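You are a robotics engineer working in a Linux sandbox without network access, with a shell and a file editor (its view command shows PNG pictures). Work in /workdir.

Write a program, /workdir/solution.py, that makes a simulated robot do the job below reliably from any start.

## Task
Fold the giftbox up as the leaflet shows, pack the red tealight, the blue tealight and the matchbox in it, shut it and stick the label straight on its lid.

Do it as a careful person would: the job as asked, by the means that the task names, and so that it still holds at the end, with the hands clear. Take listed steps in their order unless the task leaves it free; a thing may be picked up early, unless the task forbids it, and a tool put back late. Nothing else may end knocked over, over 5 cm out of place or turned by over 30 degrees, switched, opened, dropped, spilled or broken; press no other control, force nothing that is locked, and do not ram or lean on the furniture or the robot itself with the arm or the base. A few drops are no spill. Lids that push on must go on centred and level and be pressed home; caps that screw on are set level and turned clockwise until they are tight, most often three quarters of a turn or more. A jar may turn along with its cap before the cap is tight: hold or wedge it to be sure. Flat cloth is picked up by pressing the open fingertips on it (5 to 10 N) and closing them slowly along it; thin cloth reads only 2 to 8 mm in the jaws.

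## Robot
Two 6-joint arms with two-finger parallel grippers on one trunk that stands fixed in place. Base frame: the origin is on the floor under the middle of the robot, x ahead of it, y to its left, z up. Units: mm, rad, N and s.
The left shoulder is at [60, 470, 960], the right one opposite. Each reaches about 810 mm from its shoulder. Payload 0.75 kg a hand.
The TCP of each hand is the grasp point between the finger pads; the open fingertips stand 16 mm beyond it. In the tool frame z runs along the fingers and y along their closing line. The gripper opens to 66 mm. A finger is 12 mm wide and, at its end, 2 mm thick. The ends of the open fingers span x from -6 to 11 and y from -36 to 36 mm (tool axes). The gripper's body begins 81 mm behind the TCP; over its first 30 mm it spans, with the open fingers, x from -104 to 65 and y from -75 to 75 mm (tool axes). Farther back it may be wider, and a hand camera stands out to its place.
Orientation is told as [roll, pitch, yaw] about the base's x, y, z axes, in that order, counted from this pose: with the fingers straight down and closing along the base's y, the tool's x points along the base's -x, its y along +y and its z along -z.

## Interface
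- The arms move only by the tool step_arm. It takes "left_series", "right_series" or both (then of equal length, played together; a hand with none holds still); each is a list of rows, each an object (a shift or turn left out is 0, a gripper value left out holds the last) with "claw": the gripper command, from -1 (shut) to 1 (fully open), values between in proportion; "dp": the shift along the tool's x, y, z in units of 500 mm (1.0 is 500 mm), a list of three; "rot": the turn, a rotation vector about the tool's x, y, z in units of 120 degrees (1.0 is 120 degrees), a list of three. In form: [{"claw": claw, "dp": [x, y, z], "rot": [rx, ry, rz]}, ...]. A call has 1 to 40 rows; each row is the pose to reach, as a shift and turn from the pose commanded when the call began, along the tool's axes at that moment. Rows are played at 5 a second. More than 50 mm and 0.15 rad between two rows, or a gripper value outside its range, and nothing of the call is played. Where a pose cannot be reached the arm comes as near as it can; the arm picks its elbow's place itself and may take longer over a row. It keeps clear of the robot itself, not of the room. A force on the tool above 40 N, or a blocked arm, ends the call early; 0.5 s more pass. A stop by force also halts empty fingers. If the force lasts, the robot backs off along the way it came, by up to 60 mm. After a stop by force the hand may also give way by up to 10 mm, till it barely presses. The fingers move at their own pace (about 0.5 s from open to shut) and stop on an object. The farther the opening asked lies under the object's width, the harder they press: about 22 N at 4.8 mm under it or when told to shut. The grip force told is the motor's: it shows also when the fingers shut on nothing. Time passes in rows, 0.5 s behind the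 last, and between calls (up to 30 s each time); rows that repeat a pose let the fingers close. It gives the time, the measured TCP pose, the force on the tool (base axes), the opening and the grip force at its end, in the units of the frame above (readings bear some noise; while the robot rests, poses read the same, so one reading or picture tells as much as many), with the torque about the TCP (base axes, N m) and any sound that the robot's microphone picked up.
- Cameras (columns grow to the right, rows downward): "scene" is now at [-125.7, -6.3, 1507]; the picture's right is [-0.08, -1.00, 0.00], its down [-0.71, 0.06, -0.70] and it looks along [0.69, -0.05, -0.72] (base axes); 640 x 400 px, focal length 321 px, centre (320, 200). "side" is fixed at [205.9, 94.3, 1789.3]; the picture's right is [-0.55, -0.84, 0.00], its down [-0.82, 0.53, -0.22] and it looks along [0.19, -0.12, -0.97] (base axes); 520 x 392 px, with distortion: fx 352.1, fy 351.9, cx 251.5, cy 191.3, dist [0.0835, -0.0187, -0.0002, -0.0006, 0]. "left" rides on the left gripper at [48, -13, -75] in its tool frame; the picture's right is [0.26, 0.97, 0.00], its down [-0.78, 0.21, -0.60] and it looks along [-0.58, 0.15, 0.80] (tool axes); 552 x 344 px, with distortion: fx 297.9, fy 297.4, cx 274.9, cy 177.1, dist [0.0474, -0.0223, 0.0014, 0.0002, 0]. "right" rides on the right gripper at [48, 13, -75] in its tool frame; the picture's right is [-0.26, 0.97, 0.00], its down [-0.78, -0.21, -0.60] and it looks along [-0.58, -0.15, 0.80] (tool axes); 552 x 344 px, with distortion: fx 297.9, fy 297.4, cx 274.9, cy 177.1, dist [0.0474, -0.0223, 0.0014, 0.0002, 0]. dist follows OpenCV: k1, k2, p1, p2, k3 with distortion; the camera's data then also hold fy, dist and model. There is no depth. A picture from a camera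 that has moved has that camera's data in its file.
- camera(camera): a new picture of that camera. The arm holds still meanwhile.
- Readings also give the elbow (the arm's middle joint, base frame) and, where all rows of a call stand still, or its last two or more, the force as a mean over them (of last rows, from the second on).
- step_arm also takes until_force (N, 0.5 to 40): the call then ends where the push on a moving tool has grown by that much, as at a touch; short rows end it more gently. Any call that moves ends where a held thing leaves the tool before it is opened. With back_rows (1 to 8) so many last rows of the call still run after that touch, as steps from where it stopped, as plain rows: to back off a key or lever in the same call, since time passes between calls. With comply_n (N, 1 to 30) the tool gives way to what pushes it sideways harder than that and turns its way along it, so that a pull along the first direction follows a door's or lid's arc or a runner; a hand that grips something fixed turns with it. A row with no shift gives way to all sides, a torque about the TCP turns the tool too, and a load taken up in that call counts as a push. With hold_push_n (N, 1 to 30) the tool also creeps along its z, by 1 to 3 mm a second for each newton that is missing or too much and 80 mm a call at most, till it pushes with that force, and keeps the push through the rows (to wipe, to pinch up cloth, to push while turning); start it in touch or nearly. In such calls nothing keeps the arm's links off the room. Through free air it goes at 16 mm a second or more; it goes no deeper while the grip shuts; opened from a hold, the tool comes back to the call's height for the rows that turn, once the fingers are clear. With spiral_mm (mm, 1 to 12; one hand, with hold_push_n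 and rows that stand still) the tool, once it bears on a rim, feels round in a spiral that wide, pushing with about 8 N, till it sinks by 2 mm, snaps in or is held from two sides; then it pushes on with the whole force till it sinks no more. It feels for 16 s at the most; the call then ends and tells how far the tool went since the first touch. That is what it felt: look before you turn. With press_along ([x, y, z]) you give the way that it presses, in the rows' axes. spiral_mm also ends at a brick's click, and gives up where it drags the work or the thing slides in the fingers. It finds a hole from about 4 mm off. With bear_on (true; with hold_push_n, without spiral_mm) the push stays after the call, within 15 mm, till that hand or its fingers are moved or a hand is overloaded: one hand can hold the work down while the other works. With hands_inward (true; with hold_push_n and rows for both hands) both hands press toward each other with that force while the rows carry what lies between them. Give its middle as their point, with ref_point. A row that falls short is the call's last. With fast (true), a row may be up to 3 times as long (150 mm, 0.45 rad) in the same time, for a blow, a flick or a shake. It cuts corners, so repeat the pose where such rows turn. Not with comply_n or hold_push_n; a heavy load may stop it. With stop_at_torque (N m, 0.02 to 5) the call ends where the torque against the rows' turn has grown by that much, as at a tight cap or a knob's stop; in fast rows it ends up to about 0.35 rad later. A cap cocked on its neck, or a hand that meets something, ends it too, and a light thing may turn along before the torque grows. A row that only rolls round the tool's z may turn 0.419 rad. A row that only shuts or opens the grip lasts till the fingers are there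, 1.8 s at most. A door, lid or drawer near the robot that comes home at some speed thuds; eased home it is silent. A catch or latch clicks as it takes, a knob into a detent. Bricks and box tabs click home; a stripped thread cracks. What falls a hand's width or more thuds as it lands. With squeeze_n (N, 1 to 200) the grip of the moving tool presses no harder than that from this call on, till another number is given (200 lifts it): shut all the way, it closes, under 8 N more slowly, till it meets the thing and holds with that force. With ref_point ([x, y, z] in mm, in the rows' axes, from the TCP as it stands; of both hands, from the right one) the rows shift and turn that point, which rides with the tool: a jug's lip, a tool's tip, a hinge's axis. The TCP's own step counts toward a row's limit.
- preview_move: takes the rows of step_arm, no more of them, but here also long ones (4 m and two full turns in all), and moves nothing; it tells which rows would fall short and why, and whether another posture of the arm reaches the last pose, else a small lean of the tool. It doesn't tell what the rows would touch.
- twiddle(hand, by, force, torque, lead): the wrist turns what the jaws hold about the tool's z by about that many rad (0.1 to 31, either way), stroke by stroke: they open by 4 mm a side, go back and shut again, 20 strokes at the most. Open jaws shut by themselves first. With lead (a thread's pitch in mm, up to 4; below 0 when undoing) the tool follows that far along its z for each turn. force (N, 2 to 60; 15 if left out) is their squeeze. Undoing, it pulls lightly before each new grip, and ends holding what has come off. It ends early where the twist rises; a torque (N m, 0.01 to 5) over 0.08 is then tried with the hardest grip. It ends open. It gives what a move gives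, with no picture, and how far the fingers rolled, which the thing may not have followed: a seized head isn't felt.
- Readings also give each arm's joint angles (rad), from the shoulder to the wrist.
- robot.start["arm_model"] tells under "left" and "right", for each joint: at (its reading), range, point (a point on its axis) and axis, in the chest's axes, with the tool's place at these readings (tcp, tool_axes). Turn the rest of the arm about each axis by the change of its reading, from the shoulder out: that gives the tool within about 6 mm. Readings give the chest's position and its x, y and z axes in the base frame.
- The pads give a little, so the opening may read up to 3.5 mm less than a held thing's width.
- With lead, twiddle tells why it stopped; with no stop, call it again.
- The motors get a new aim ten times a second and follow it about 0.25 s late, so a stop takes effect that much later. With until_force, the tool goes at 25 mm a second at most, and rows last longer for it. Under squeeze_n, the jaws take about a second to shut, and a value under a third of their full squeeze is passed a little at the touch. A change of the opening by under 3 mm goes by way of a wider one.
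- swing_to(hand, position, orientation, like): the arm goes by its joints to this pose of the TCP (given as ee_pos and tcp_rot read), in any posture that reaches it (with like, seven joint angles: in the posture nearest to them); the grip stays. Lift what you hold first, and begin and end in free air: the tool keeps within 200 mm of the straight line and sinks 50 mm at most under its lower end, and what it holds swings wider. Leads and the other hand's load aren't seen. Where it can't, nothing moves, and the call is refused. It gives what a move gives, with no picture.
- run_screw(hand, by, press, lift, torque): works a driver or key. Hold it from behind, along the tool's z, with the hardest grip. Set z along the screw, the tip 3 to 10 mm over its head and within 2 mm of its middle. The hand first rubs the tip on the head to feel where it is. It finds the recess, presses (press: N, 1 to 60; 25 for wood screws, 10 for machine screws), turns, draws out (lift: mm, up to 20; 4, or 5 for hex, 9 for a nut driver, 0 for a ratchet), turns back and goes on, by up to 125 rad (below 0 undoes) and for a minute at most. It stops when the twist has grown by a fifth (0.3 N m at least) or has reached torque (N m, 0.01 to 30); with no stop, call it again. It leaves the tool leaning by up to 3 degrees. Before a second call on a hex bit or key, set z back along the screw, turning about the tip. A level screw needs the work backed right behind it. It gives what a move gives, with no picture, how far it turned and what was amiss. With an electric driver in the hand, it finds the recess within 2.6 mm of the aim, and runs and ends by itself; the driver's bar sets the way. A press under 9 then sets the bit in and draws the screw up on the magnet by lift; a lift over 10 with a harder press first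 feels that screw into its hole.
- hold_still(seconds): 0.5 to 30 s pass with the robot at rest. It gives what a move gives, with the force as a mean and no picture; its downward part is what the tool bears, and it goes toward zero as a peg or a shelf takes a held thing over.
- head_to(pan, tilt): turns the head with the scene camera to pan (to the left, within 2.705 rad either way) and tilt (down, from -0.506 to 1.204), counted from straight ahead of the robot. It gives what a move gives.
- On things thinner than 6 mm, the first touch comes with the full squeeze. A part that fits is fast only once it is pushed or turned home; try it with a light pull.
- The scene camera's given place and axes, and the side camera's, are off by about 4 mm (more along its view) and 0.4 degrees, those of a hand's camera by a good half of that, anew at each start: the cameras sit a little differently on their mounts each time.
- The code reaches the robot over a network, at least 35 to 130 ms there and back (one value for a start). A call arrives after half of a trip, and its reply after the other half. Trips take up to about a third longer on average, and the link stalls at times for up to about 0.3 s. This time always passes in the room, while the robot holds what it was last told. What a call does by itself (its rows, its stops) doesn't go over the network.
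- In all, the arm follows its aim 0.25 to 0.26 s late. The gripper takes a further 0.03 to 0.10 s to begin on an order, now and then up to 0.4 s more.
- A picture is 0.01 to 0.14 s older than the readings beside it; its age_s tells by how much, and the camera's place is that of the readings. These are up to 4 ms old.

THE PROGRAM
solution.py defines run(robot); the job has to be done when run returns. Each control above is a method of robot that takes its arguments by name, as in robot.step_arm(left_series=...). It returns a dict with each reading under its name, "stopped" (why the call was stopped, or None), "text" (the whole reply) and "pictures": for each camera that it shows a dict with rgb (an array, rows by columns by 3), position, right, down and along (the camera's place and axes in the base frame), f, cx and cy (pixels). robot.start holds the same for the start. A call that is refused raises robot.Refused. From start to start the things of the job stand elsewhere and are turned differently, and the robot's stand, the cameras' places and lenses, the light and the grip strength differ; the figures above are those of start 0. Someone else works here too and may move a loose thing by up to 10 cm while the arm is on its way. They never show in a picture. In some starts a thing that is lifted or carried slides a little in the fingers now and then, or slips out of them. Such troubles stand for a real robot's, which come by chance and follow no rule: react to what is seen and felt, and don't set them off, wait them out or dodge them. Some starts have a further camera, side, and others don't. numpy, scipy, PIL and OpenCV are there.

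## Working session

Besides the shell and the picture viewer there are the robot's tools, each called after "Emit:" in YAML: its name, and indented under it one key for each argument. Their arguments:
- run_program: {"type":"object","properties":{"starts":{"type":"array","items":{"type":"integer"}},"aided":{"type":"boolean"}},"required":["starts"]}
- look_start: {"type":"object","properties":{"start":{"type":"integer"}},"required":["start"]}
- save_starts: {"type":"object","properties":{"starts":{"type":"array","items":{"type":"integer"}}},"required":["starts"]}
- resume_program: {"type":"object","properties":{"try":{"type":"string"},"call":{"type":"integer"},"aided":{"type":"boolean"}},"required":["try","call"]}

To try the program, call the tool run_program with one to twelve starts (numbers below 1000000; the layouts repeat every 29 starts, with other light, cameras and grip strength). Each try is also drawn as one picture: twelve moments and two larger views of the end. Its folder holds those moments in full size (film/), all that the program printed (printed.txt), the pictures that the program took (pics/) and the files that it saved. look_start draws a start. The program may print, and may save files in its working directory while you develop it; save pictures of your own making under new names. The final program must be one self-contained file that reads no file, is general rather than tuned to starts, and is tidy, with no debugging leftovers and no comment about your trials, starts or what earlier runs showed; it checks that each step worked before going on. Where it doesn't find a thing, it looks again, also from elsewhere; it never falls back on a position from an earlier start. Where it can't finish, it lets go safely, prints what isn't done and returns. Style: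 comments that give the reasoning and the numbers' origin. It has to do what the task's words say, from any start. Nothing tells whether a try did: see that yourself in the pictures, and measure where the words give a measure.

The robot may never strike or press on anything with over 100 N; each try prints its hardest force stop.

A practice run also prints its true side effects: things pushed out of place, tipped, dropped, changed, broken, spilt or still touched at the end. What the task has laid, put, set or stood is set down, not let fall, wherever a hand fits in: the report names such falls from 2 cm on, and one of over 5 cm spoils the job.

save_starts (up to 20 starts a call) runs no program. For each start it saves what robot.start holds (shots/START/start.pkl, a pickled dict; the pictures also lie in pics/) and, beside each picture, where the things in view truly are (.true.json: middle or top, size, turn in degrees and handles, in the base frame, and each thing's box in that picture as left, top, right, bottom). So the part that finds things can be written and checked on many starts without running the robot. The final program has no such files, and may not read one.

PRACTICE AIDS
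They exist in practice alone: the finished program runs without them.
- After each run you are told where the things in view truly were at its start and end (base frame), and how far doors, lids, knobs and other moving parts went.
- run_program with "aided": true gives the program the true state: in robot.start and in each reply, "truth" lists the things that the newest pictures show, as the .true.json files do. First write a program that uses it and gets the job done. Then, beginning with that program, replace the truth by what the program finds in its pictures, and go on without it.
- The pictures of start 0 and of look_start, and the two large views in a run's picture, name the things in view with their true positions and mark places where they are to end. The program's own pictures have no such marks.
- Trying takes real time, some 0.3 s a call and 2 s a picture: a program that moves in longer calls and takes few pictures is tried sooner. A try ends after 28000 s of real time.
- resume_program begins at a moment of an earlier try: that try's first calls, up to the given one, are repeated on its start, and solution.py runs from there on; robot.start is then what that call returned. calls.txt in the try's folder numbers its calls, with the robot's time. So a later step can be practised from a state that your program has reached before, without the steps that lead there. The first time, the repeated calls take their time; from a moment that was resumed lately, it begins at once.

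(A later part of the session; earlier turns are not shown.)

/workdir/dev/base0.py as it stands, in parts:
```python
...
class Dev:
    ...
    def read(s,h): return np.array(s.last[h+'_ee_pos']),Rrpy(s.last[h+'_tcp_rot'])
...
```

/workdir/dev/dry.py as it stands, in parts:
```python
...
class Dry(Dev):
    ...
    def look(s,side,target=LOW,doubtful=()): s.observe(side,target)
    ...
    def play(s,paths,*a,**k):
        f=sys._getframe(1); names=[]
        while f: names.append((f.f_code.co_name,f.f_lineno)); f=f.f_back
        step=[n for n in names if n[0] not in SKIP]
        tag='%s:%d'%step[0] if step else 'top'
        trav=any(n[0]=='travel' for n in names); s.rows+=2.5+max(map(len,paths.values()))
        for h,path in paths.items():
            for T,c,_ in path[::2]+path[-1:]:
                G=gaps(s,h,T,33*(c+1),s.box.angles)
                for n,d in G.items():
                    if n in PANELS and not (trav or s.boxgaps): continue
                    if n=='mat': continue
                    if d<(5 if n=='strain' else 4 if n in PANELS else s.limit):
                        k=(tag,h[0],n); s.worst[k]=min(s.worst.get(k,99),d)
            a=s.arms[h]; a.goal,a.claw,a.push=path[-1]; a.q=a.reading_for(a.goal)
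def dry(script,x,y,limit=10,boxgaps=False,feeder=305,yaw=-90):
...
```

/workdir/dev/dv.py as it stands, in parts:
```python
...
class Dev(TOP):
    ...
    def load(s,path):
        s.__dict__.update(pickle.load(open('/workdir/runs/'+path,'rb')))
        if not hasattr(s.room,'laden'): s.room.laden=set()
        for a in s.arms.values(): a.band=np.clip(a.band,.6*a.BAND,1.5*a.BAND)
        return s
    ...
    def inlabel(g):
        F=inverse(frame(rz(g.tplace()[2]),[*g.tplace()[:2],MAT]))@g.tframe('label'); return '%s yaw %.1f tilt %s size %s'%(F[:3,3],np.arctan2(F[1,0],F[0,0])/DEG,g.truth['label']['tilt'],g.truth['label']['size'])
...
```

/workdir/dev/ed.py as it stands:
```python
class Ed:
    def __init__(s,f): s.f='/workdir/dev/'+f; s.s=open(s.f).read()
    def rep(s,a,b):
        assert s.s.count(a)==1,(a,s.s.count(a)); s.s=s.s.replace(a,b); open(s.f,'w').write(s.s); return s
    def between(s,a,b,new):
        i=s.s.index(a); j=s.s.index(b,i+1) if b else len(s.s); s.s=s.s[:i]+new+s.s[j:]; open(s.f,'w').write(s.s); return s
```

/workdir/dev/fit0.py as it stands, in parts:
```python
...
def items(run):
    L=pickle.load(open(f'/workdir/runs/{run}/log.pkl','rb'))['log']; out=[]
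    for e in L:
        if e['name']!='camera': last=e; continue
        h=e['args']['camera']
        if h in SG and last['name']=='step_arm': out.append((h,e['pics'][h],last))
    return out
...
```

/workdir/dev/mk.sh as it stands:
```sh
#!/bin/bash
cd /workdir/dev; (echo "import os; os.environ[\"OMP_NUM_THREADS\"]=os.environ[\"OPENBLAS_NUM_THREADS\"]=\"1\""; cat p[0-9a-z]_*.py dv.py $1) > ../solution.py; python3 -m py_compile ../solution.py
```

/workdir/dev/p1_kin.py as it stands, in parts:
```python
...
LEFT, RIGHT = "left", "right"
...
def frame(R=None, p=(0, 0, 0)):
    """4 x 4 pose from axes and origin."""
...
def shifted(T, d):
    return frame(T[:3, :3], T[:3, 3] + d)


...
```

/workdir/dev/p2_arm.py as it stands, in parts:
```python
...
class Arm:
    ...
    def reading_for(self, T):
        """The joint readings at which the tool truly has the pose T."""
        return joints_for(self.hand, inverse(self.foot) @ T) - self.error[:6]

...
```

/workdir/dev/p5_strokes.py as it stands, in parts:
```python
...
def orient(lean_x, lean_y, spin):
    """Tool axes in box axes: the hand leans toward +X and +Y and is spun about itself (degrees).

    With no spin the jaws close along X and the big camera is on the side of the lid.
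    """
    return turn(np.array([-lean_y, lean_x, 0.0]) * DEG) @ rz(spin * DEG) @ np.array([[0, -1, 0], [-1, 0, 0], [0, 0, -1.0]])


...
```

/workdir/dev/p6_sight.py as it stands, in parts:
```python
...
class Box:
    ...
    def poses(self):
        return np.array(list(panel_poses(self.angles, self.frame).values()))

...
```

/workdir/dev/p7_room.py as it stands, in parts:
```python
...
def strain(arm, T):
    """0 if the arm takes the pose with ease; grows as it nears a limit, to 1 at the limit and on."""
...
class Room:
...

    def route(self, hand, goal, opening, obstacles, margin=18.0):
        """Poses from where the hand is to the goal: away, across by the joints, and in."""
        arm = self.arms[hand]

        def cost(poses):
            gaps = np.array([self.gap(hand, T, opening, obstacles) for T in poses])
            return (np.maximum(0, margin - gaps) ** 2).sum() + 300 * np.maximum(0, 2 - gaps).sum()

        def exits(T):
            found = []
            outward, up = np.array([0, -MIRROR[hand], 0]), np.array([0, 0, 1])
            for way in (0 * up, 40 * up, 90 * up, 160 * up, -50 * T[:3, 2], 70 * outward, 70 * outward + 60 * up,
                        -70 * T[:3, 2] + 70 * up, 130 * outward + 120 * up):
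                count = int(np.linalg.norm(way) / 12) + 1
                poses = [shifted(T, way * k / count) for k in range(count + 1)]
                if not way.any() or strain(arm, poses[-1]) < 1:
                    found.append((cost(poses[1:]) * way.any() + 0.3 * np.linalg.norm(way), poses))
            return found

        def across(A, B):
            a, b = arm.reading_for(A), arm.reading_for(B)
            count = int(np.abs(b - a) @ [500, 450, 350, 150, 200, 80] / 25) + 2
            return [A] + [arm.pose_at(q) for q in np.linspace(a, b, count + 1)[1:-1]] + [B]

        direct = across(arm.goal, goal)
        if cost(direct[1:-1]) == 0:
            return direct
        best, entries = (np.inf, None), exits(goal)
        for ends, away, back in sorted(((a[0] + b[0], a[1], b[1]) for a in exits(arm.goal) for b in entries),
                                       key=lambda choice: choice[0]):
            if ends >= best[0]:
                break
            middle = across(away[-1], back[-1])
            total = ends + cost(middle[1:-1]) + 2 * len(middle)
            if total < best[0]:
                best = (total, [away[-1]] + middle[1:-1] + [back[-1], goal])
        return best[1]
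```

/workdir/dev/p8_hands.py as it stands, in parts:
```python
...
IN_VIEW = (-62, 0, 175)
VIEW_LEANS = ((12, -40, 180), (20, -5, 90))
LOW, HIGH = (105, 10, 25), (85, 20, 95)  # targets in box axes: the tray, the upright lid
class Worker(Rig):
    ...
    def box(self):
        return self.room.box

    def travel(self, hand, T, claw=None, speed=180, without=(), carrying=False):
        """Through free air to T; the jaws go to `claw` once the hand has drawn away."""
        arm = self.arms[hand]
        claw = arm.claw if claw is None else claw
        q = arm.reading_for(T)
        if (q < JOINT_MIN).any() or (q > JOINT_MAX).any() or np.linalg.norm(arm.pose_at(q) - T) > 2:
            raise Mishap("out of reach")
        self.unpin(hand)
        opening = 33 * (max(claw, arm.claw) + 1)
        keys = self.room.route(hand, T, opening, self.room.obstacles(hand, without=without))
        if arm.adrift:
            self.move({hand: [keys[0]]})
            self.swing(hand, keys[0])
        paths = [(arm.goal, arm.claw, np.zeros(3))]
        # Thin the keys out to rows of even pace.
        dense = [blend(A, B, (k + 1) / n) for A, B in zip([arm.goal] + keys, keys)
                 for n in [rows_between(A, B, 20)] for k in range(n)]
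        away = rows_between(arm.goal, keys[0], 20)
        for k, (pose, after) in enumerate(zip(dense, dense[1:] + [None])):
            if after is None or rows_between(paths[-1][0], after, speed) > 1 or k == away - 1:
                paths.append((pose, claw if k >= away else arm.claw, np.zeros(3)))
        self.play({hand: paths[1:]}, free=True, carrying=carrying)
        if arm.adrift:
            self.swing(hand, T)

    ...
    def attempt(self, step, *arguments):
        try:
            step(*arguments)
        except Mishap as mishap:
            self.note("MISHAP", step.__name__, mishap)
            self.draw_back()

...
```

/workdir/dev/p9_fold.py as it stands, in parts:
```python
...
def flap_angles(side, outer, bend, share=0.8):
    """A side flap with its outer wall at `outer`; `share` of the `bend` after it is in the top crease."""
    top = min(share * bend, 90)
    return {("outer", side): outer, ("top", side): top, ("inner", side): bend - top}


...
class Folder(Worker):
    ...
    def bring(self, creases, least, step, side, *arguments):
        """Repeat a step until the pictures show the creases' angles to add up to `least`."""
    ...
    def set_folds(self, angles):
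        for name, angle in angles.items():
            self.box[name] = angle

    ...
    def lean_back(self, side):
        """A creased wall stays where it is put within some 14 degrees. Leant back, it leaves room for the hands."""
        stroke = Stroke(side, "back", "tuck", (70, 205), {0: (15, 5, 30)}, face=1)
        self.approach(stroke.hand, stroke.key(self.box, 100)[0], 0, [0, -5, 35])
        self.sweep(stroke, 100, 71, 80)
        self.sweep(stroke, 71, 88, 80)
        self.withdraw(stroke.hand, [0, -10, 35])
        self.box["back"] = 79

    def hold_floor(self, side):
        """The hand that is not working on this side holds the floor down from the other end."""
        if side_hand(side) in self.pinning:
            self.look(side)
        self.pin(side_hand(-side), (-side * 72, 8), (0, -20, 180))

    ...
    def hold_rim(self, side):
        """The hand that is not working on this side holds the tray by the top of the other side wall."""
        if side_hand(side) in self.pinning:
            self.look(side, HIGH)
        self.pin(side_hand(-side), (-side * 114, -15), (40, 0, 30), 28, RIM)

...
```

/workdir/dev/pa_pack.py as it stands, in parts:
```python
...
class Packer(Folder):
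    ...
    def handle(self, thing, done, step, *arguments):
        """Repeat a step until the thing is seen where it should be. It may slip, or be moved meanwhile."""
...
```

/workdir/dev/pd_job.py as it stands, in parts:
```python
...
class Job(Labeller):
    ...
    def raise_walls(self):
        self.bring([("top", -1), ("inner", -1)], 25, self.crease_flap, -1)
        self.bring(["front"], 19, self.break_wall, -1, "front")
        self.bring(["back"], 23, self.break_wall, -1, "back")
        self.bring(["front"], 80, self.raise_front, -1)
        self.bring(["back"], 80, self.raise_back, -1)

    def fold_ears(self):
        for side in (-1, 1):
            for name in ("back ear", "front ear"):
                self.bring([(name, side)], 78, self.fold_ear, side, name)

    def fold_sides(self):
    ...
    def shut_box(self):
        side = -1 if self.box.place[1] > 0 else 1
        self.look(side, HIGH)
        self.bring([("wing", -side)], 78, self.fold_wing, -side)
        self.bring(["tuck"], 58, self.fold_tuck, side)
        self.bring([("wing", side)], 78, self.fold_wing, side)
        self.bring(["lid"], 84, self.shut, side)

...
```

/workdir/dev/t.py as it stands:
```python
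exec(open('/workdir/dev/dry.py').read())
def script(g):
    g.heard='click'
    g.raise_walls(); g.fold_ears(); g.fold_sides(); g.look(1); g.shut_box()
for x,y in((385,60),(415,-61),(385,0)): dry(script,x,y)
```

```bash
cd /workdir/dev; cat > t2.py <<'EOF'
import json,glob
for s in range(29):
    T={}
    for f in glob.glob('/workdir/shots/%d/pics/*.true.json'%s):
        J=json.load(open(f)); J=J if isinstance(J,list) else J.get('things',J)
        for t in J: T[t['name']]=t
    b=T['giftbox']; l=T.get('label'); B=[t for n,t in T.items() if 'board' in n]
    print(s,'box %.0f %.0f %.0f'%(*b['centre'][:2],b['yaw']),'bd %.0f %.0f %.0f'%(B[0]['centre'][0]-b['centre'][0],B[0]['centre'][1]-b['centre'][1],B[0]['yaw']) if B else '','lab %.0f %.0f %.0f'%(*l['centre'][:2],l['yaw']),'work %.0f %.0f'%(max(385,b['centre'][0]-22),l['centre'][1]+365),end=' | ' if s%2==0 else '\n')
print(list(T))
EOF
python3 t2.py
```

```text
0 box 510 -13 98 bd -56 13 -90 lab 443 -305 -90 work 488 60 | 1 box 323 53 -96  lab 396 -327 -90 work 385 38
2 box 333 -27 -90 bd 65 0 -90 lab 386 -332 -90 work 385 33 | 3 box 334 -14 -90 bd 65 0 -90 lab 387 -319 -90 work 385 46
4 box 339 -50 -90  lab 393 -355 -90 work 385 10 | 5 box 437 17 -91  lab 487 -289 -91 work 415 76
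6 box 289 0 -90 bd 65 0 -90 lab 343 -305 -90 work 385 60 | 7 box 289 -100 -90 bd 65 0 -90 lab 343 -405 -90 work 385 -40
8 box 389 -100 -90 bd 65 0 -90 lab 443 -405 -90 work 385 -40 | 9 box 339 -50 -90 bd 65 0 -90 lab 393 -355 -90 work 385 10
10 box 339 -50 -90  lab 393 -355 -90 work 385 10 | 11 box 335 -98 -90 bd 65 1 -90 lab 391 -403 -90 work 385 -38
12 box 390 16 -90 bd 65 1 -90 lab 444 -288 -90 work 385 77 | 13 box 386 -19 -90  lab 441 -324 -90 work 385 41
14 box 287 65 -105 bd 67 -65 -90 lab 343 -305 -90 work 385 60 | 15 box 385 -52 -90  lab 441 -356 -90 work 385 9
16 box 320 -92 -102 bd 84 42 -90 lab 393 -355 -90 work 385 10 | 17 box 386 -76 -90 bd 65 1 -90 lab 442 -380 -90 work 385 -15
18 box 389 -50 -90  lab 443 -355 -90 work 385 10 | 19 box 387 -24 -90 bd 65 0 -90 lab 442 -329 -90 work 385 36
20 box 389 0 -90  lab 443 -305 -90 work 385 60 | 21 box 334 14 -90 bd 65 0 -90 lab 388 -291 -90 work 385 74
22 box 385 -64 -90  lab 438 -369 -90 work 385 -4 | 23 box 386 -73 -89 bd 65 1 -89 lab 445 -378 -89 work 385 -13
24 box 392 -21 -90  lab 487 -288 -90 work 385 77 | 25 box 332 -121 -90 bd 65 0 -90 lab 386 -426 -90 work 385 -61
26 box 382 11 -89 bd 65 1 -89 lab 441 -293 -89 work 385 72 | 27 box 368 -37 -90  lab 443 -355 -90 work 385 10
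28 box 289 0 -90 bd 65 0 -90 lab 343 -305 -90 work 385 60 | ['giftbox', 'red tealight', 'giftbox inside', 'blue tealight', 'matchbox', 'label', 'giftbox right outer wall', 'giftbox front wall', 'giftbox back wall', 'giftbox right front ear', 'giftbox right back ear', 'green project board', 'giftbox right wall top', 'giftbox left inner wall', 'giftbox left wall top', 'giftbox left outer wall']
```

```bash
cd /workdir/dev; cat > /tmp/e.py <<'EOF'
exec(open('ed.py').read())
Ed('p9_fold.py').rep('{0: (15, 5, 30)}, face=1','{0: (30, -3, 30)}, face=1')
Ed('pd_job.py').rep("self.look(side, HIGH)\n        self.bring([(\"wing\", -side)]","self.look(-1, HIGH)\n        self.bring([(\"wing\", -side)]")
EOF
python3 /tmp/e.py; sed -i 's/^for x,y in.*/for x,y in((415,76),(385,-61),(385,-40)): dry(script,x,y)/' t.py; sed -i "s/if n=='mat': continue/if n=='mat' or 'unpin' in [q[0] for q in names]: continue/" dry.py; python3 t.py
```

```text
(415, 76) time 888 cpu 33 break_wall:247 r strain -0; break_wall:254 r strain -0; fold_ear:310 r feeder 8; observe:123 r ('outer', 1) -2; observe:123 r ('top', 1) -3; observe:123 r ('inner', 1) -4; observe:123 r ('front ear', 1) -0; observe:123 r ('back ear', 1) -1; shut:42 l other 8; shut:44 l other 8; shut:46 l other 8
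(385, -61) time 888 cpu 34 raise_front:265 l deck 3; raise_front:266 l deck 9; raise_back:279 l strain 0; raise_back:281 l strain 2; fold_ear:310 r feeder 8; shut:42 r other 8; shut:44 r other 8; shut:46 r other 8
(385, -40) time 892 cpu 39 raise_front:265 l deck 3; raise_front:266 l deck 9; raise_back:279 l strain 3; fold_ear:310 r feeder 8; shut:42 r other 8; shut:44 r other 8; shut:46 r other 8
```

```bash
cd /workdir/dev; cat > t.py <<'EOF'
exec(open('/workdir/dev/dry.py').read())
def script(g):
    g.set_folds({'front':90,'back':90})
    for s in(-1,1): g.set_folds({**flap_angles(s,90,180),('front ear',s):90,('back ear',s):90})
    g.hold_floor(-1); g.look(1); print(g.worst); g.worst={}
    g.hold_rim(-1); g.look(1,HIGH); print(g.worst)
    print([np.round(strain(g.arms[RIGHT],g.box.frame@frame(R,np.array(t)-R@IN_VIEW)),1) for t in (LOW,HIGH) for R in (orient(*l) for l in VIEW_LEANS)])
    g.hold_floor(-1); T=g.arms[RIGHT].goal
    for up in(0,18,58,108,178): print(up,strain(g.arms[RIGHT],shifted(T,[0,0,up])),g.arms[RIGHT].reading_for(shifted(T,[0,0,up])))
np.set_printoptions(precision=2)
for x,y in((415,76),): dry(script,x,y)
EOF
python3 t.py
```

```text
{}
{}
[np.int64(0), np.int64(0), np.int64(0), np.int64(0)]
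0 0 [ 1.03  0.97  1.04 -0.36  0.98 -1.93]
18 0 [ 1.03  0.94  1.04 -0.35  1.01 -1.95]
58 0 [ 1.03  0.88  1.02 -0.34  1.09 -1.98]
108 0 [ 1.03  0.82  0.96 -0.32  1.2  -2.02]
178 0 [ 1.03  0.78  0.79 -0.3   1.39 -2.09]
(415, 76) time 45 cpu 4 
```

```bash
cd /workdir/dev; sed -i "s/tag='%s:%d'%step\[0\] if step else 'top'/tag='%s:%d'%step[0]+(' %s:%d'%step[2]+' %s:%d'%step[3] if step[0][0]=='observe' and len(step)>3 else '') if step else 'top'/" dry.py; cat > t.py <<'EOF'
exec(open('/workdir/dev/dry.py').read())
def script(g):
    g.heard='click'
    g.raise_walls(); g.fold_ears(); g.fold_sides(); g.look(1); g.shut_box()
for x,y in((415,76),): dry(script,x,y)
EOF
python3 t.py; grep -n "" pd_job.py | sed -n 55,85p
```

```text
(415, 76) time 888 cpu 36 break_wall:247 r strain -0; break_wall:254 r strain -0; fold_ear:310 r feeder 8; observe:123 r ('outer', 1) -2; observe:123 r ('top', 1) -3; observe:123 r ('inner', 1) -4; observe:123 r ('front ear', 1) -0; observe:123 r ('back ear', 1) -1; shut:42 l other 8; shut:44 l other 8; shut:46 l other 8
55:            for name in ("back ear", "front ear"):
56:                self.bring([(name, side)], 78, self.fold_ear, side, name)
57:
58:    def fold_sides(self):
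59:        self.bring([("top", 1), ("inner", 1)], 25, self.crease_flap, 1)
60:        for side in (1, -1):
61:            creases = [("outer", side), ("top", side), ("inner", side)]
62:            self.bring(creases[:1], 28, self.raise_outer, side)
63:            self.bring(creases, 250, self.lock_side, side)
64:            if "click" not in self.heard:
65:                self.bring(creases, 250, self.press_home, side)
66:
67:    def pack_things(self):
68:        self.look(1)
69:        for name in SLOTS:
70:            thing = self.things[name]
71:            self.handle(thing, lambda: self.packed(thing), self.pack)
72:
73:    def shut_box(self):
74:        side = -1 if self.box.place[1] > 0 else 1
75:        self.look(-1, HIGH)
76:        self.bring([("wing", -side)], 78, self.fold_wing, -side)
77:        self.bring(["tuck"], 58, self.fold_tuck, side)
78:        self.bring([("wing", side)], 78, self.fold_wing, side)
79:        self.bring(["lid"], 84, self.shut, side)
80:
81:    def label_box(self):
82:        self.look(1)
83:        self.look(-1)
84:        self.peel()
85:        self.stick()
```

```bash
cd /workdir/dev; cat > /tmp/e.py <<'EOF'
exec(open('ed.py').read())
E=Ed('p7_room.py')
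E.rep('''    def route(self, hand, goal, opening, obstacles, margin=18.0):
        """Poses from where the hand is to the goal: away, across by the joints, and in."""
        arm = self.arms[hand]

        def cost(poses):''','''    def route(self, hand, goal, claw, obstacles, margin=18.0):
        """Poses from where the hand is to the goal: away, across by the joints while the jaws go to `claw`, and in."""
        arm = self.arms[hand]

        def cost(poses, claw=max(claw, arm.claw)):
            opening = 33 * (claw + 1)''')
E.rep('''        def exits(T):''','''        def exits(T, claw):''')
E.rep('''found.append((cost(poses[1:]) * way.any() + 0.3 * np.linalg.norm(way), poses))''','''found.append((cost(poses[1:], claw) * way.any() + 0.3 * np.linalg.norm(way), poses))''')
E.rep('''best, entries = (np.inf, None), exits(goal)''','''best, entries = (np.inf, None), exits(goal, claw)''')
E.rep('''for a in exits(arm.goal) for b''','''for a in exits(arm.goal, arm.claw) for b''')
E=Ed('p8_hands.py')
E.rep('''        opening = 33 * (max(claw, arm.claw) + 1)
        keys = self.room.route(hand, T, opening,''','''        keys = self.room.route(hand, T, claw,''')
EOF
python3 /tmp/e.py; sed -i 's/^for x,y in.*/for x,y in((415,76),(385,-10)): dry(script,x,y)/' t.py; python3 t.py
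```

```text
(415, 76) time 886 cpu 33 break_wall:247 r strain -0; break_wall:254 r strain -0; fold_ear:310 r feeder 8; shut:42 l other 8; shut:44 l other 8; shut:46 l other 8
(385, -10) time 889 cpu 26 raise_front:265 l deck 3; raise_front:266 l deck 9; fold_ear:310 r feeder 8; shut:42 r other 8; shut:44 r other 8; shut:46 r other 8
```

```bash
cd /workdir/dev; cat > g1.py <<'EOF'
def run(robot):
    import traceback
    g=Dev(robot); g.quiet=True; t=time.time()
    try: g.run(); g.look(1); print('DONE label',g.inlabel())
    except Exception as e: print('FAILED',g.n,repr(e)[:200],['%s:%d'%(f.function,f.lineno) for f in inspect.trace(0)][2:8])
    print('n %d robot %.0f cpu %.0f real %.0f'%(g.n,g.reply['time_s'],time.process_time(),time.time()-t))
EOF
./mk.sh g1.py
```

```text
(no output)
```

Emit:
run_program:
  starts: [0,5,6,10,14,16,25,8,12,1,18,28]
  aided: true

```text
start 0: the program ran to its end; ended at 499 s after 267 calls; force stops 0; side effects: none; picture: runs/097_start0/film.png
truly, at the start (base frame, mm): giftbox middle [510.0, -13.0, 749.0], turned 98.0 degrees; red tealight middle [577.0, 289.0, 759.0], turned -107.0 degrees; giftbox inside top [506.0, -13.0, 750.0], turned 98.0 degrees; blue tealight middle [284.0, 236.0, 759.0], turned 162.0 degrees; matchbox middle [451.0, 372.0, 756.0], turned -134.0 degrees; label middle [443.0, -305.0, 823.0], turned -90.0 degrees; giftbox tuck flap middle [309.0, -41.0, 749.0], turned to -0.0 degrees (shut 90.0, open 0.0); giftbox lid middle [373.0, -32.0, 749.0], turned to -0.0 degrees (shut 90.0, open 0.0); giftbox right inner wall middle [484.0, 176.0, 749.0], turned to -0.0 degrees (shut 90.0, open 0.0); giftbox right wall top middle [487.0, 151.0, 749.0], turned to -0.0 degrees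 (shut 90.0, open 0.0); giftbox right back ear middle [425.0, 109.0, 749.0], turned to 0.0 degrees (shut 90.0, open 0.0); giftbox right lid wing middle [355.0, 91.0, 749.0], turned to 0.0 degrees (shut 90.0, open 0.0); giftbox right outer wall middle [491.0, 125.0, 749.0], turned to 0.0 degrees (shut 90.0, open 0.0); giftbox back wall middle [441.0, -22.0, 749.0], turned to -0.0 degrees (shut 90.0, open 0.0); giftbox left lid wing middle [389.0, -155.0, 749.0], turned to 0.0 degrees (shut 90.0, open 0.0); green project board middle [454.0, 0.0, 744.0], turned -90.0 degrees
truly, at the end (base frame, mm): giftbox middle [520.0, 64.0, 750.0], turned 122.0 degrees; red tealight middle [577.0, 305.0, 759.0], turned -107.0 degrees; giftbox inside top [516.0, 62.0, 751.0], turned 122.0 degrees; blue tealight middle [303.0, 354.0, 759.0], turned 162.0 degrees; matchbox middle [451.0, 373.0, 756.0], turned -134.0 degrees; label middle [444.0, -304.0, 823.0], turned -90.0 degrees; label feeder middle [496.0, -304.0, 785.0], turned -90.0 degrees; giftbox right inner wall middle [419.0, 226.0, 750.0], turned to 0.0 degrees (shut 90.0, open 0.0); giftbox right wall top middle [433.0, 204.0, 750.0], turned to 0.1 degrees (shut 90.0, open 0.0); giftbox right front ear middle [507.0, 213.0, 752.0], turned to 0.0 degrees (shut 90.0, open 0.0); giftbox right outer wall middle [446.0, 183.0, 750.0], turned to 0.0 degrees (shut 90.0, open 0.0)
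truly, parts that move: giftbox tuck flap turns from 90 (shut) to 0 (open) degrees: -0 at the start, -0 to 0.1 on the way, 0.1 at the end; giftbox lid turns from 90 (shut) to 0 (open) degrees: -0 at the start, -0 to 0.1 on the way, 0.1 at the end; giftbox right inner wall turns from 90 (shut) to 0 (open) degrees: -0 at the start, -0 to 0.1 on the way, 0 at the end; giftbox right wall top turns from 90 (shut) to 0 (open) degrees: -0 at the start, -0 to 0.1 on the way, 0.1 at the end; giftbox right back ear turns from 90 (shut) to 0 (open) degrees: 0 at the start, -0.1 to 0.2 on the way, 0.1 at the end; giftbox right lid wing turns from 90 (shut) to 0 (open) degrees: 0 at the start, 0 to 0.3 on the way, 0.3 at the end; giftbox right outer wall turns from 90 (shut) to 0 (open) degrees: 0 at the start, 0 to 0.3 on the way, 0 at the end; giftbox back wall turns from 90 (shut) to 0 (open) degrees: -0 at the start, -0 to 2.2 on the way, 0.9 at the end
104 MISHAP shift_blank out of reach t172 l e[0. 0. 0.] F[-4 -6  0] o0.0 r e[0. 0. 0.] F[-7 10 11] o0.2 | box off [ 24.1 -15.5   7. ] t0
123 MISHAP shift_blank out of reach t211 l e[0. 0. 0.] F[-4 -6  2] o0.0 r e[0. 0. 0.] F[-6 11 11] o0.1 | box off [13.5 -7.7  5. ] t0
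147 MISHAP shift_blank out of reach t256 l e[0. 0. 0.] F[-3 -5  2] o0.0 r e[0. 0. 0.] F[-5 11  9] o0.0 | box off [ 8.7 -5.3  4. ] t1
169 MISHAP shift_blank out of reach t298 l e[0. 0. 0.] F[-4 -6  2] o0.1 r e[0. 0. 0.] F[-3 12 11] o0.0 | b 2, box off [ 6.4 -2.8  2. ] t2
193 MISHAP shift_blank out of reach t345 l e[0. 0. 0.] F[-4 -5  2] o0.0 r e[0. 0. 0.] F[-3 12 10] o0.0 | box off [6.7 0.1 1. ] t1
213 MISHAP shift_blank out of reach t388 l e[0. 0. 0.] F[-4 -4  3] o0.1 r e[0. 0. 0.] F[-2 12 10] o0.0 | box off [ 6.3 -0.9  2. ] t1
235 MISHAP shift_blank out of reach t434 l e[0. 0. 0.] F[-4 -4  3] o0.0 r e[0. 0. 0.] F[-2 12 10] o0.1 | box off [3.6 0.3 1. ] t1
256 MISHAP shift_blank out of reach t479 l e[0. 0. 0.] F[-4 -5  2] o0.0 r e[0. 0. 0.] F[-1 13 11] o0.0 | box off [ 4.  -1.1  2. ] t1
FAILED 267 Unfinished('the blank could not be laid out') ['lay_out:1960']
n 267 robot 499 cpu 81 real 1009

start 5: the program ran to its end; ended at 422 s after 216 calls; force stops 0; side effects: none; picture: runs/097_start5/film.png
truly, at the start (base frame, mm): giftbox middle [437.0, 17.0, 749.0], turned -91.0 degrees; red tealight middle [632.0, 395.0, 759.0], turned 90.0 degrees; giftbox inside top [441.0, 17.0, 750.0], turned -91.0 degrees; blue tealight middle [630.0, 223.0, 759.0], turned -165.0 degrees; matchbox middle [428.0, 375.0, 756.0], turned -52.0 degrees; label middle [487.0, -289.0, 823.0], turned -91.0 degrees; giftbox right front ear middle [367.0, -115.0, 749.0], turned to -0.0 degrees (shut 90.0, open 0.0); giftbox front wall middle [368.0, 18.0, 749.0], turned to 0.0 degrees (shut 90.0, open 0.0); giftbox right outer wall middle [435.0, -123.0, 749.0], turned to 0.0 degrees (shut 90.0, open 0.0); giftbox right wall top middle [434.0, -148.0, 749.0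], turned to -0.0 degrees (shut 90.0, open 0.0); giftbox right inner wall middle [434.0, -174.0, 749.0], turned to -0.0 degrees (shut 90.0, open 0.0); giftbox left inner wall middle [439.0, 207.0, 749.0], turned to -0.0 degrees (shut 90.0, open 0.0); giftbox left wall top middle [439.0, 182.0, 749.0], turned to -0.0 degrees (shut 90.0, open 0.0); giftbox left outer wall middle [439.0, 156.0, 749.0], turned to 0.0 degrees (shut 90.0, open 0.0); giftbox left front ear middle [371.0, 151.0, 749.0], turned to -0.0 degrees (shut 90.0, open 0.0); giftbox right back ear middle [503.0, -117.0, 749.0], turned to 0.0 degrees (shut 90.0, open 0.0)
truly, at the end (base frame, mm): giftbox middle [424.0, 56.0, 749.0], turned -87.0 degrees; red tealight middle [632.0, 396.0, 759.0], turned 90.0 degrees; giftbox inside top [428.0, 56.0, 750.0], turned -87.0 degrees; blue tealight middle [546.0, 325.0, 759.0], turned -165.0 degrees; matchbox middle [428.0, 376.0, 756.0], turned -52.0 degrees; label middle [487.0, -288.0, 823.0], turned -91.0 degrees; label feeder middle [539.0, -289.0, 785.0], turned -91.0 degrees; giftbox left inner wall middle [415.0, 246.0, 749.0], turned to 0.0 degrees (shut 90.0, open 0.0); giftbox left wall top middle [417.0, 221.0, 749.0], turned to 0.0 degrees (shut 90.0, open 0.0); giftbox left outer wall middle [418.0, 195.0, 749.0], turned to 0.0 degrees (shut 90.0, open 0.0); giftbox left front ear middle [350.0, 185.0, 749.0], turned to 0.0 degrees (shut 90.0, open 0.0); giftbox left back ear middle [486.0, 191.0, 749.0], turned to 0.1 degrees (shut 90.0, open 0.0)
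truly, parts that move: giftbox right front ear turns from 90 (shut) to 0 (open) degrees: -0 at the start, -0 to -0 on the way, 0 at the end; giftbox front wall turns from 90 (shut) to 0 (open) degrees: 0 at the start, 0 to 0 on the way, -0 at the end; giftbox right outer wall turns from 90 (shut) to 0 (open) degrees: 0 at the start, 0 to 0.1 on the way, 0 at the end; giftbox right wall top turns from 90 (shut) to 0 (open) degrees: -0 at the start, -0 to -0 on the way, -0 at the end; giftbox right inner wall turns from 90 (shut) to 0 (open) degrees: -0 at the start, -0 to -0 on the way, -0 at the end; giftbox left inner wall turns from 90 (shut) to 0 (open) degrees: -0 at the start, -0 to -0 on the way, 0 at the end; giftbox left wall top turns from 90 (shut) to 0 (open) degrees: -0 at the start, -0 to -0 on the way, 0 at the end; giftbox left outer wall turns from 90 (shut) to 0 (open) degrees: 0 at the start, 0 to 0 on the way, 0 at the end
FAILED 216 Unfinished('the blank could not be laid out') ['lay_out:1960']
n 216 robot 422 cpu 76 real 808

start 6: the program ran to its end; ended at 403 s after 197 calls; force stops 0; side effects: none; picture: runs/097_start6/film.png
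truly, at the start (base frame, mm): giftbox middle [289.0, 0.0, 749.0], turned -90.0 degrees; red tealight middle [374.0, 352.0, 759.0], turned 93.0 degrees; giftbox inside top [293.0, 0.0, 750.0], turned -90.0 degrees; blue tealight middle [518.0, 350.0, 759.0], turned -97.0 degrees; matchbox middle [477.0, 219.0, 756.0], turned 118.0 degrees; label middle [343.0, -305.0, 823.0], turned -90.0 degrees; giftbox left inner wall middle [289.0, 190.0, 749.0], turned to -0.0 degrees (shut 90.0, open 0.0); giftbox left wall top middle [289.0, 165.0, 749.0], turned to -0.0 degrees (shut 90.0, open 0.0); giftbox left back ear middle [357.0, 133.0, 749.0], turned to 0.0 degrees (shut 90.0, open 0.0); giftbox left outer wall middle [289.0, 139.0, 749.0], turned to 0.0 degrees (shut 90.0, open 0.0); giftbox left lid wing middle [428.0, 124.0, 749.0], turned to 0.0 degrees (shut 90.0, open 0.0); giftbox front wall middle [220.0, 0.0, 749.0], turned to 0.0 degrees (shut 90.0, open 0.0); giftbox left front ear middle [221.0, 133.0, 749.0], turned to -0.0 degrees (shut 90.0, open 0.0); giftbox back wall middle [359.0, 0.0, 749.0], turned to -0.0 degrees (shut 90.0, open 0.0); green project board middle [354.0, 0.0, 744.0], turned -90.0 degrees; giftbox right outer wall middle [289.0, -139.0, 749.0], turned to 0.0 degrees (shut 90.0, open 0.0)
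truly, at the end (base frame, mm): giftbox middle [356.0, 45.0, 749.0], turned -91.0 degrees; red tealight middle [375.0, 352.0, 759.0], turned 93.0 degrees; giftbox inside top [360.0, 45.0, 750.0], turned -91.0 degrees; blue tealight middle [519.0, 350.0, 759.0], turned -97.0 degrees; matchbox middle [268.0, 309.0, 756.0], turned 158.0 degrees; label middle [344.0, -305.0, 823.0], turned -90.0 degrees; label feeder middle [396.0, -305.0, 785.0], turned -90.0 degrees; giftbox left inner wall middle [360.0, 235.0, 749.0], turned to -0.0 degrees (shut 90.0, open 0.0); giftbox left wall top middle [359.0, 210.0, 749.0], turned to -0.0 degrees (shut 90.0, open 0.0); giftbox left outer wall middle [359.0, 184.0, 749.0], turned to 0.0 degrees (shut 90.0, open 0.0); giftbox left front ear middle [291.0, 179.0, 749.0], turned to 0.0 degrees (shut 90.0, open 0.0); giftbox left back ear middle [426.0, 177.0, 749.0], turned to 0.4 degrees (shut 90.0, open 0.0)
truly, parts that move: giftbox left inner wall turns from 90 (shut) to 0 (open) degrees: -0 at the start, -0 to -0 on the way, -0 at the end; giftbox left wall top turns from 90 (shut) to 0 (open) degrees: -0 at the start, -0 to -0 on the way, -0 at the end; giftbox left back ear turns from 90 (shut) to 0 (open) degrees: 0 at the start, 0 to 0.4 on the way, 0.4 at the end; giftbox left outer wall turns from 90 (shut) to 0 (open) degrees: 0 at the start, 0 to 0 on the way, 0 at the end; giftbox left lid wing turns from 90 (shut) to 0 (open) degrees: 0 at the start, 0 to 0.6 on the way, 0.5 at the end; giftbox front wall turns from 90 (shut) to 0 (open) degrees: 0 at the start, 0 to 0 on the way, 0 at the end; giftbox left front ear turns from 90 (shut) to 0 (open) degrees: -0 at the start, -0 to -0 on the way, 0 at the end;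 giftbox back wall turns from 90 (shut) to 0 (open) degrees: -0 at the start, -0.1 to 0.2 on the way, 0 at the end
FAILED 197 Unfinished('the blank could not be laid out') ['lay_out:1960']
n 197 robot 403 cpu 75 real 830

start 10: the program ran to its end; ended at 1375 s after 624 calls; force stops 0; side effects: none; picture: runs/097_start10/film.png
truly, at the start (base frame, mm): giftbox middle [339.0, -50.0, 749.0], turned -90.0 degrees; red tealight middle [480.0, 318.0, 759.0], turned -103.0 degrees; giftbox inside top [343.0, -50.0, 750.0], turned -90.0 degrees; blue tealight middle [582.0, 265.0, 758.0], turned 132.0 degrees; matchbox middle [331.0, 300.0, 756.0], turned -30.0 degrees; label middle [393.0, -355.0, 823.0], turned -90.0 degrees; giftbox left inner wall middle [339.0, 140.0, 749.0], turned to -0.0 degrees (shut 90.0, open 0.0); giftbox left wall top middle [339.0, 115.0, 749.0], turned to -0.0 degrees (shut 90.0, open 0.0); giftbox left outer wall middle [339.0, 89.0, 749.0], turned to 0.0 degrees (shut 90.0, open 0.0); giftbox front wall middle [270.0, -50.0, 749.0], turned to 0.0 degrees (shut 90.0, open 0.0); giftbox left front ear middle [271.0, 83.0, 749.0], turned to -0.0 degrees (shut 90.0, open 0.0); giftbox right front ear middle [271.0, -183.0, 749.0], turned to -0.0 degrees (shut 90.0, open 0.0); giftbox left back ear middle [407.0, 83.0, 749.0], turned to 0.0 degrees (shut 90.0, open 0.0); giftbox right outer wall middle [339.0, -189.0, 749.0], turned to 0.0 degrees (shut 90.0, open 0.0); giftbox back wall middle [409.0, -50.0, 749.0], turned to -0.0 degrees (shut 90.0, open 0.0); giftbox right wall top middle [339.0, -215.0, 749.0], turned to -0.0 degrees (shut 90.0, open 0.0)
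truly, at the end (base frame, mm): giftbox middle [398.0, 0.0, 749.0], turned -93.0 degrees; red tealight middle [400.0, 59.0, 761.0], turned -123.0 degrees; giftbox inside top [402.0, 0.0, 750.0], turned -93.0 degrees; blue tealight middle [398.0, -55.0, 761.0], turned 112.0 degrees; matchbox middle [403.0, 1.0, 758.0], turned 176.0 degrees; label middle [399.0, -19.0, 795.0], turned -92.0 degrees; giftbox right wall top middle [392.0, -113.0, 796.0], turned to 89.4 degrees (shut 90.0, open 0.0); giftbox right outer wall middle [392.0, -116.0, 773.0], turned to 89.4 degrees (shut 90.0, open 0.0); giftbox right inner wall middle [392.0, -110.0, 773.0], turned to 89.7 degrees (shut 90.0, open 0.0); giftbox right front ear middle [365.0, -112.0, 771.0], turned to 89.4 degrees (shut 90.0, open 0.0); giftbox right lid wing middle [392.0, -103.0, 777.0], turned to 102.8 degrees (shut 90.0, open 0.0); giftbox right back ear middle [418.0, -114.0, 770.0], turned to 89.4 degrees (shut 90.0, open 0.0); label feeder middle [447.0, -354.0, 785.0], turned -90.0 degrees; green project board middle [406.0, -49.0, 744.0], turned -90.0 degrees; giftbox lid middle [398.0, 0.0, 794.0], turned to 91.5 degrees (shut 90.0, open 0.0); giftbox front wall middle [351.0, 3.0, 772.0], turned to 88.8 degrees (shut 90.0, open 0.0)
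truly, parts that move: giftbox left inner wall turns from 90 (shut) to 0 (open) degrees: -0 at the start, -0 to 107.5 on the way, 89 at the end; giftbox left wall top turns from 90 (shut) to 0 (open) degrees: -0 at the start, -0 to 91.1 on the way, 90.1 at the end; giftbox left outer wall turns from 90 (shut) to 0 (open) degrees: 0 at the start, -3.1 to 90.6 on the way, 89.4 at the end; giftbox front wall turns from 90 (shut) to 0 (open) degrees: 0 at the start, 0 to 151.2 on the way, 88.8 at the end; giftbox left front ear turns from 90 (shut) to 0 (open) degrees: -0 at the start, -35.1 to 162 on the way, 89.4 at the end; giftbox right front ear turns from 90 (shut) to 0 (open) degrees: -0 at the start, -35.1 to 152.4 on the way, 89.4 at the end; giftbox left back ear turns from 90 (shut) to 0 (open) degrees: 0 at the start, -27.6 to 135.5 on the way, 89.4 at the end; giftbox right outer wall turns from 90 (shut) to 0 (open) degrees: 0 at the start, 0 to 90.5 on the way, 89.4 at the end
237 FAR t573 l e[ 1.  -0.1 -0.7] F[-2 -4  0] o66.3 | box off [ 4.3  9.9 -5. ] t0
337 RETRY lock_side 1 [51, 57, 42] t810 r e[-0.1 -0.4 -1. ] F[ 2 -4 -1] o65.9 | 
DONE label [18.9  2.  47. ] yaw 1.0 tilt 3 size [75.0, 62.0, 0.0]
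n 624 robot 1375 cpu 80 real 2552

start 14: the program ran to its end; ended at 414 s after 213 calls; force stops 0; side effects: none; picture: runs/097_start14/film.png
truly, at the start (base frame, mm): giftbox middle [287.0, 65.0, 749.0], turned -105.0 degrees; red tealight middle [536.0, 338.0, 757.0], turned -25.0 degrees; giftbox inside top [291.0, 64.0, 750.0], turned -105.0 degrees; blue tealight middle [445.0, 347.0, 759.0], turned -152.0 degrees; matchbox middle [358.0, 328.0, 756.0], turned 118.0 degrees; label middle [343.0, -305.0, 823.0], turned -90.0 degrees; giftbox right outer wall middle [252.0, -70.0, 749.0], turned to 0.0 degrees (shut 90.0, open 0.0); giftbox right back ear middle [319.0, -81.0, 749.0], turned to 0.0 degrees (shut 90.0, open 0.0); giftbox right wall top middle [245.0, -95.0, 749.0], turned to -0.0 degrees (shut 90.0, open 0.0); green project board middle [354.0, 0.0, 744.0], turned -90.0 degrees; giftbox back wall middle [354.0, 47.0, 749.0], turned to -0.0 degrees (shut 90.0, open 0.0); giftbox front wall middle [220.0, 82.0, 749.0], turned to 0.0 degrees (shut 90.0, open 0.0); giftbox right inner wall middle [239.0, -119.0, 749.0], turned to -0.0 degrees (shut 90.0, open 0.0); giftbox right lid wing middle [390.0, -91.0, 749.0], turned to 0.0 degrees (shut 90.0, open 0.0); giftbox lid middle [420.0, 30.0, 749.0], turned to -0.0 degrees (shut 90.0, open 0.0); giftbox tuck flap middle [484.0, 14.0, 749.0], turned to -0.0 degrees (shut 90.0, open 0.0)
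truly, at the end (base frame, mm): giftbox middle [370.0, 50.0, 749.0], turned -92.0 degrees; red tealight middle [538.0, 338.0, 757.0], turned -25.0 degrees; giftbox inside top [374.0, 50.0, 750.0], turned -92.0 degrees; blue tealight middle [446.0, 347.0, 759.0], turned -152.0 degrees; matchbox middle [355.0, 354.0, 756.0], turned 119.0 degrees; label middle [344.0, -305.0, 823.0], turned -90.0 degrees; label feeder middle [396.0, -305.0, 785.0], turned -90.0 degrees; giftbox left inner wall middle [379.0, 240.0, 749.0], turned to 0.0 degrees (shut 90.0, open 0.0); giftbox left wall top middle [377.0, 215.0, 749.0], turned to 0.0 degrees (shut 90.0, open 0.0); giftbox left outer wall middle [376.0, 189.0, 749.0], turned to 0.0 degrees (shut 90.0, open 0.0); giftbox left front ear middle [308.0, 186.0, 749.0], turned to 0.0 degrees (shut 90.0, open 0.0); giftbox left back ear middle [444.0, 180.0, 749.0], turned to 0.5 degrees (shut 90.0, open 0.0)
truly, parts that move: giftbox right outer wall turns from 90 (shut) to 0 (open) degrees: 0 at the start, 0 to 0.1 on the way, 0 at the end; giftbox right back ear turns from 90 (shut) to 0 (open) degrees: 0 at the start, 0 to 0.7 on the way, 0.7 at the end; giftbox right wall top turns from 90 (shut) to 0 (open) degrees: -0 at the start, -0 to -0 on the way, 0 at the end; giftbox back wall turns from 90 (shut) to 0 (open) degrees: -0 at the start, -0.1 to 0.1 on the way, -0 at the end; giftbox front wall turns from 90 (shut) to 0 (open) degrees: 0 at the start, 0 to 0 on the way, 0 at the end; giftbox right inner wall turns from 90 (shut) to 0 (open) degrees: -0 at the start, -0 to -0 on the way, 0 at the end; giftbox right lid wing turns from 90 (shut) to 0 (open) degrees: 0 at the start, 0 to 0.6 on the way, 0.5 at the end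; giftbox lid turns from 90 (shut) to 0 (open) degrees: -0 at the start, -0 to 1.8 on the way, 1.7 at the end
FAILED 213 Unfinished('the blank could not be laid out') ['lay_out:1960']
n 213 robot 414 cpu 71 real 853

start 16: the program ran to its end; ended at 414 s after 200 calls; force stops 0; side effects: none; picture: runs/097_start16/film.png
truly, at the start (base frame, mm): giftbox middle [320.0, -92.0, 749.0], turned -102.0 degrees; red tealight middle [361.0, 321.0, 759.0], turned 112.0 degrees; giftbox inside top [324.0, -93.0, 750.0], turned -102.0 degrees; blue tealight middle [534.0, 323.0, 759.0], turned 129.0 degrees; matchbox middle [505.0, 139.0, 756.0], turned 100.0 degrees; label middle [393.0, -355.0, 823.0], turned -90.0 degrees; giftbox left inner wall middle [359.0, 94.0, 749.0], turned to -0.0 degrees (shut 90.0, open 0.0); giftbox left wall top middle [354.0, 70.0, 749.0], turned to -0.0 degrees (shut 90.0, open 0.0); giftbox back wall middle [388.0, -106.0, 749.0], turned to -0.0 degrees (shut 90.0, open 0.0); giftbox front wall middle [252.0, -78.0, 749.0], turned to 0.0 degrees (shut 90.0, open 0.0); giftbox left outer wall middle [349.0, 45.0, 749.0], turned to 0.0 degrees (shut 90.0, open 0.0); giftbox left front ear middle [281.0, 52.0, 749.0], turned to -0.0 degrees (shut 90.0, open 0.0); green project board middle [404.0, -50.0, 744.0], turned -90.0 degrees; giftbox right outer wall middle [291.0, -229.0, 749.0], turned to 0.0 degrees (shut 90.0, open 0.0); giftbox lid middle [455.0, -120.0, 749.0], turned to -0.0 degrees (shut 90.0, open 0.0); giftbox right back ear middle [359.0, -236.0, 749.0], turned to 0.0 degrees (shut 90.0, open 0.0)
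truly, at the end (base frame, mm): giftbox middle [376.0, -14.0, 749.0], turned -96.0 degrees; red tealight middle [362.0, 322.0, 759.0], turned 112.0 degrees; giftbox inside top [380.0, -14.0, 750.0], turned -96.0 degrees; blue tealight middle [535.0, 324.0, 759.0], turned 129.0 degrees; matchbox middle [451.0, 302.0, 756.0], turned 100.0 degrees; label middle [394.0, -354.0, 823.0], turned -90.0 degrees; label feeder middle [446.0, -354.0, 785.0], turned -90.0 degrees; giftbox right inner wall middle [356.0, -203.0, 749.0], turned to -0.0 degrees (shut 90.0, open 0.0); giftbox right wall top middle [359.0, -178.0, 749.0], turned to -0.0 degrees (shut 90.0, open 0.0); giftbox left inner wall middle [396.0, 176.0, 749.0], turned to -0.0 degrees (shut 90.0, open 0.0)
truly, parts that move: giftbox left inner wall turns from 90 (shut) to 0 (open) degrees: -0 at the start, -0 to -0 on the way, -0 at the end; giftbox left wall top turns from 90 (shut) to 0 (open) degrees: -0 at the start, -0 to -0 on the way, 0 at the end; giftbox back wall turns from 90 (shut) to 0 (open) degrees: -0 at the start, -0.1 to 0.2 on the way, -0 at the end; giftbox front wall turns from 90 (shut) to 0 (open) degrees: 0 at the start, 0 to 0 on the way, 0 at the end; giftbox left outer wall turns from 90 (shut) to 0 (open) degrees: 0 at the start, 0 to 0.4 on the way, 0 at the end; giftbox left front ear turns from 90 (shut) to 0 (open) degrees: -0 at the start, -0 to 0.1 on the way, 0.1 at the end; giftbox right outer wall turns from 90 (shut) to 0 (open) degrees: 0 at the start, 0 to 0.1 on the way, 0 at the end; giftbox lid turns from 90 (shut) to 0 (open) degrees: -0 at the start, -0 to 0.1 on the way, 0 at the end
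FAILED 200 Unfinished('the blank could not be laid out') ['lay_out:1960']
n 200 robot 414 cpu 76 real 818

start 25: the program ran to its end; ended at 393 s after 191 calls; force stops 0; side effects: none; picture: runs/097_start25/film.png
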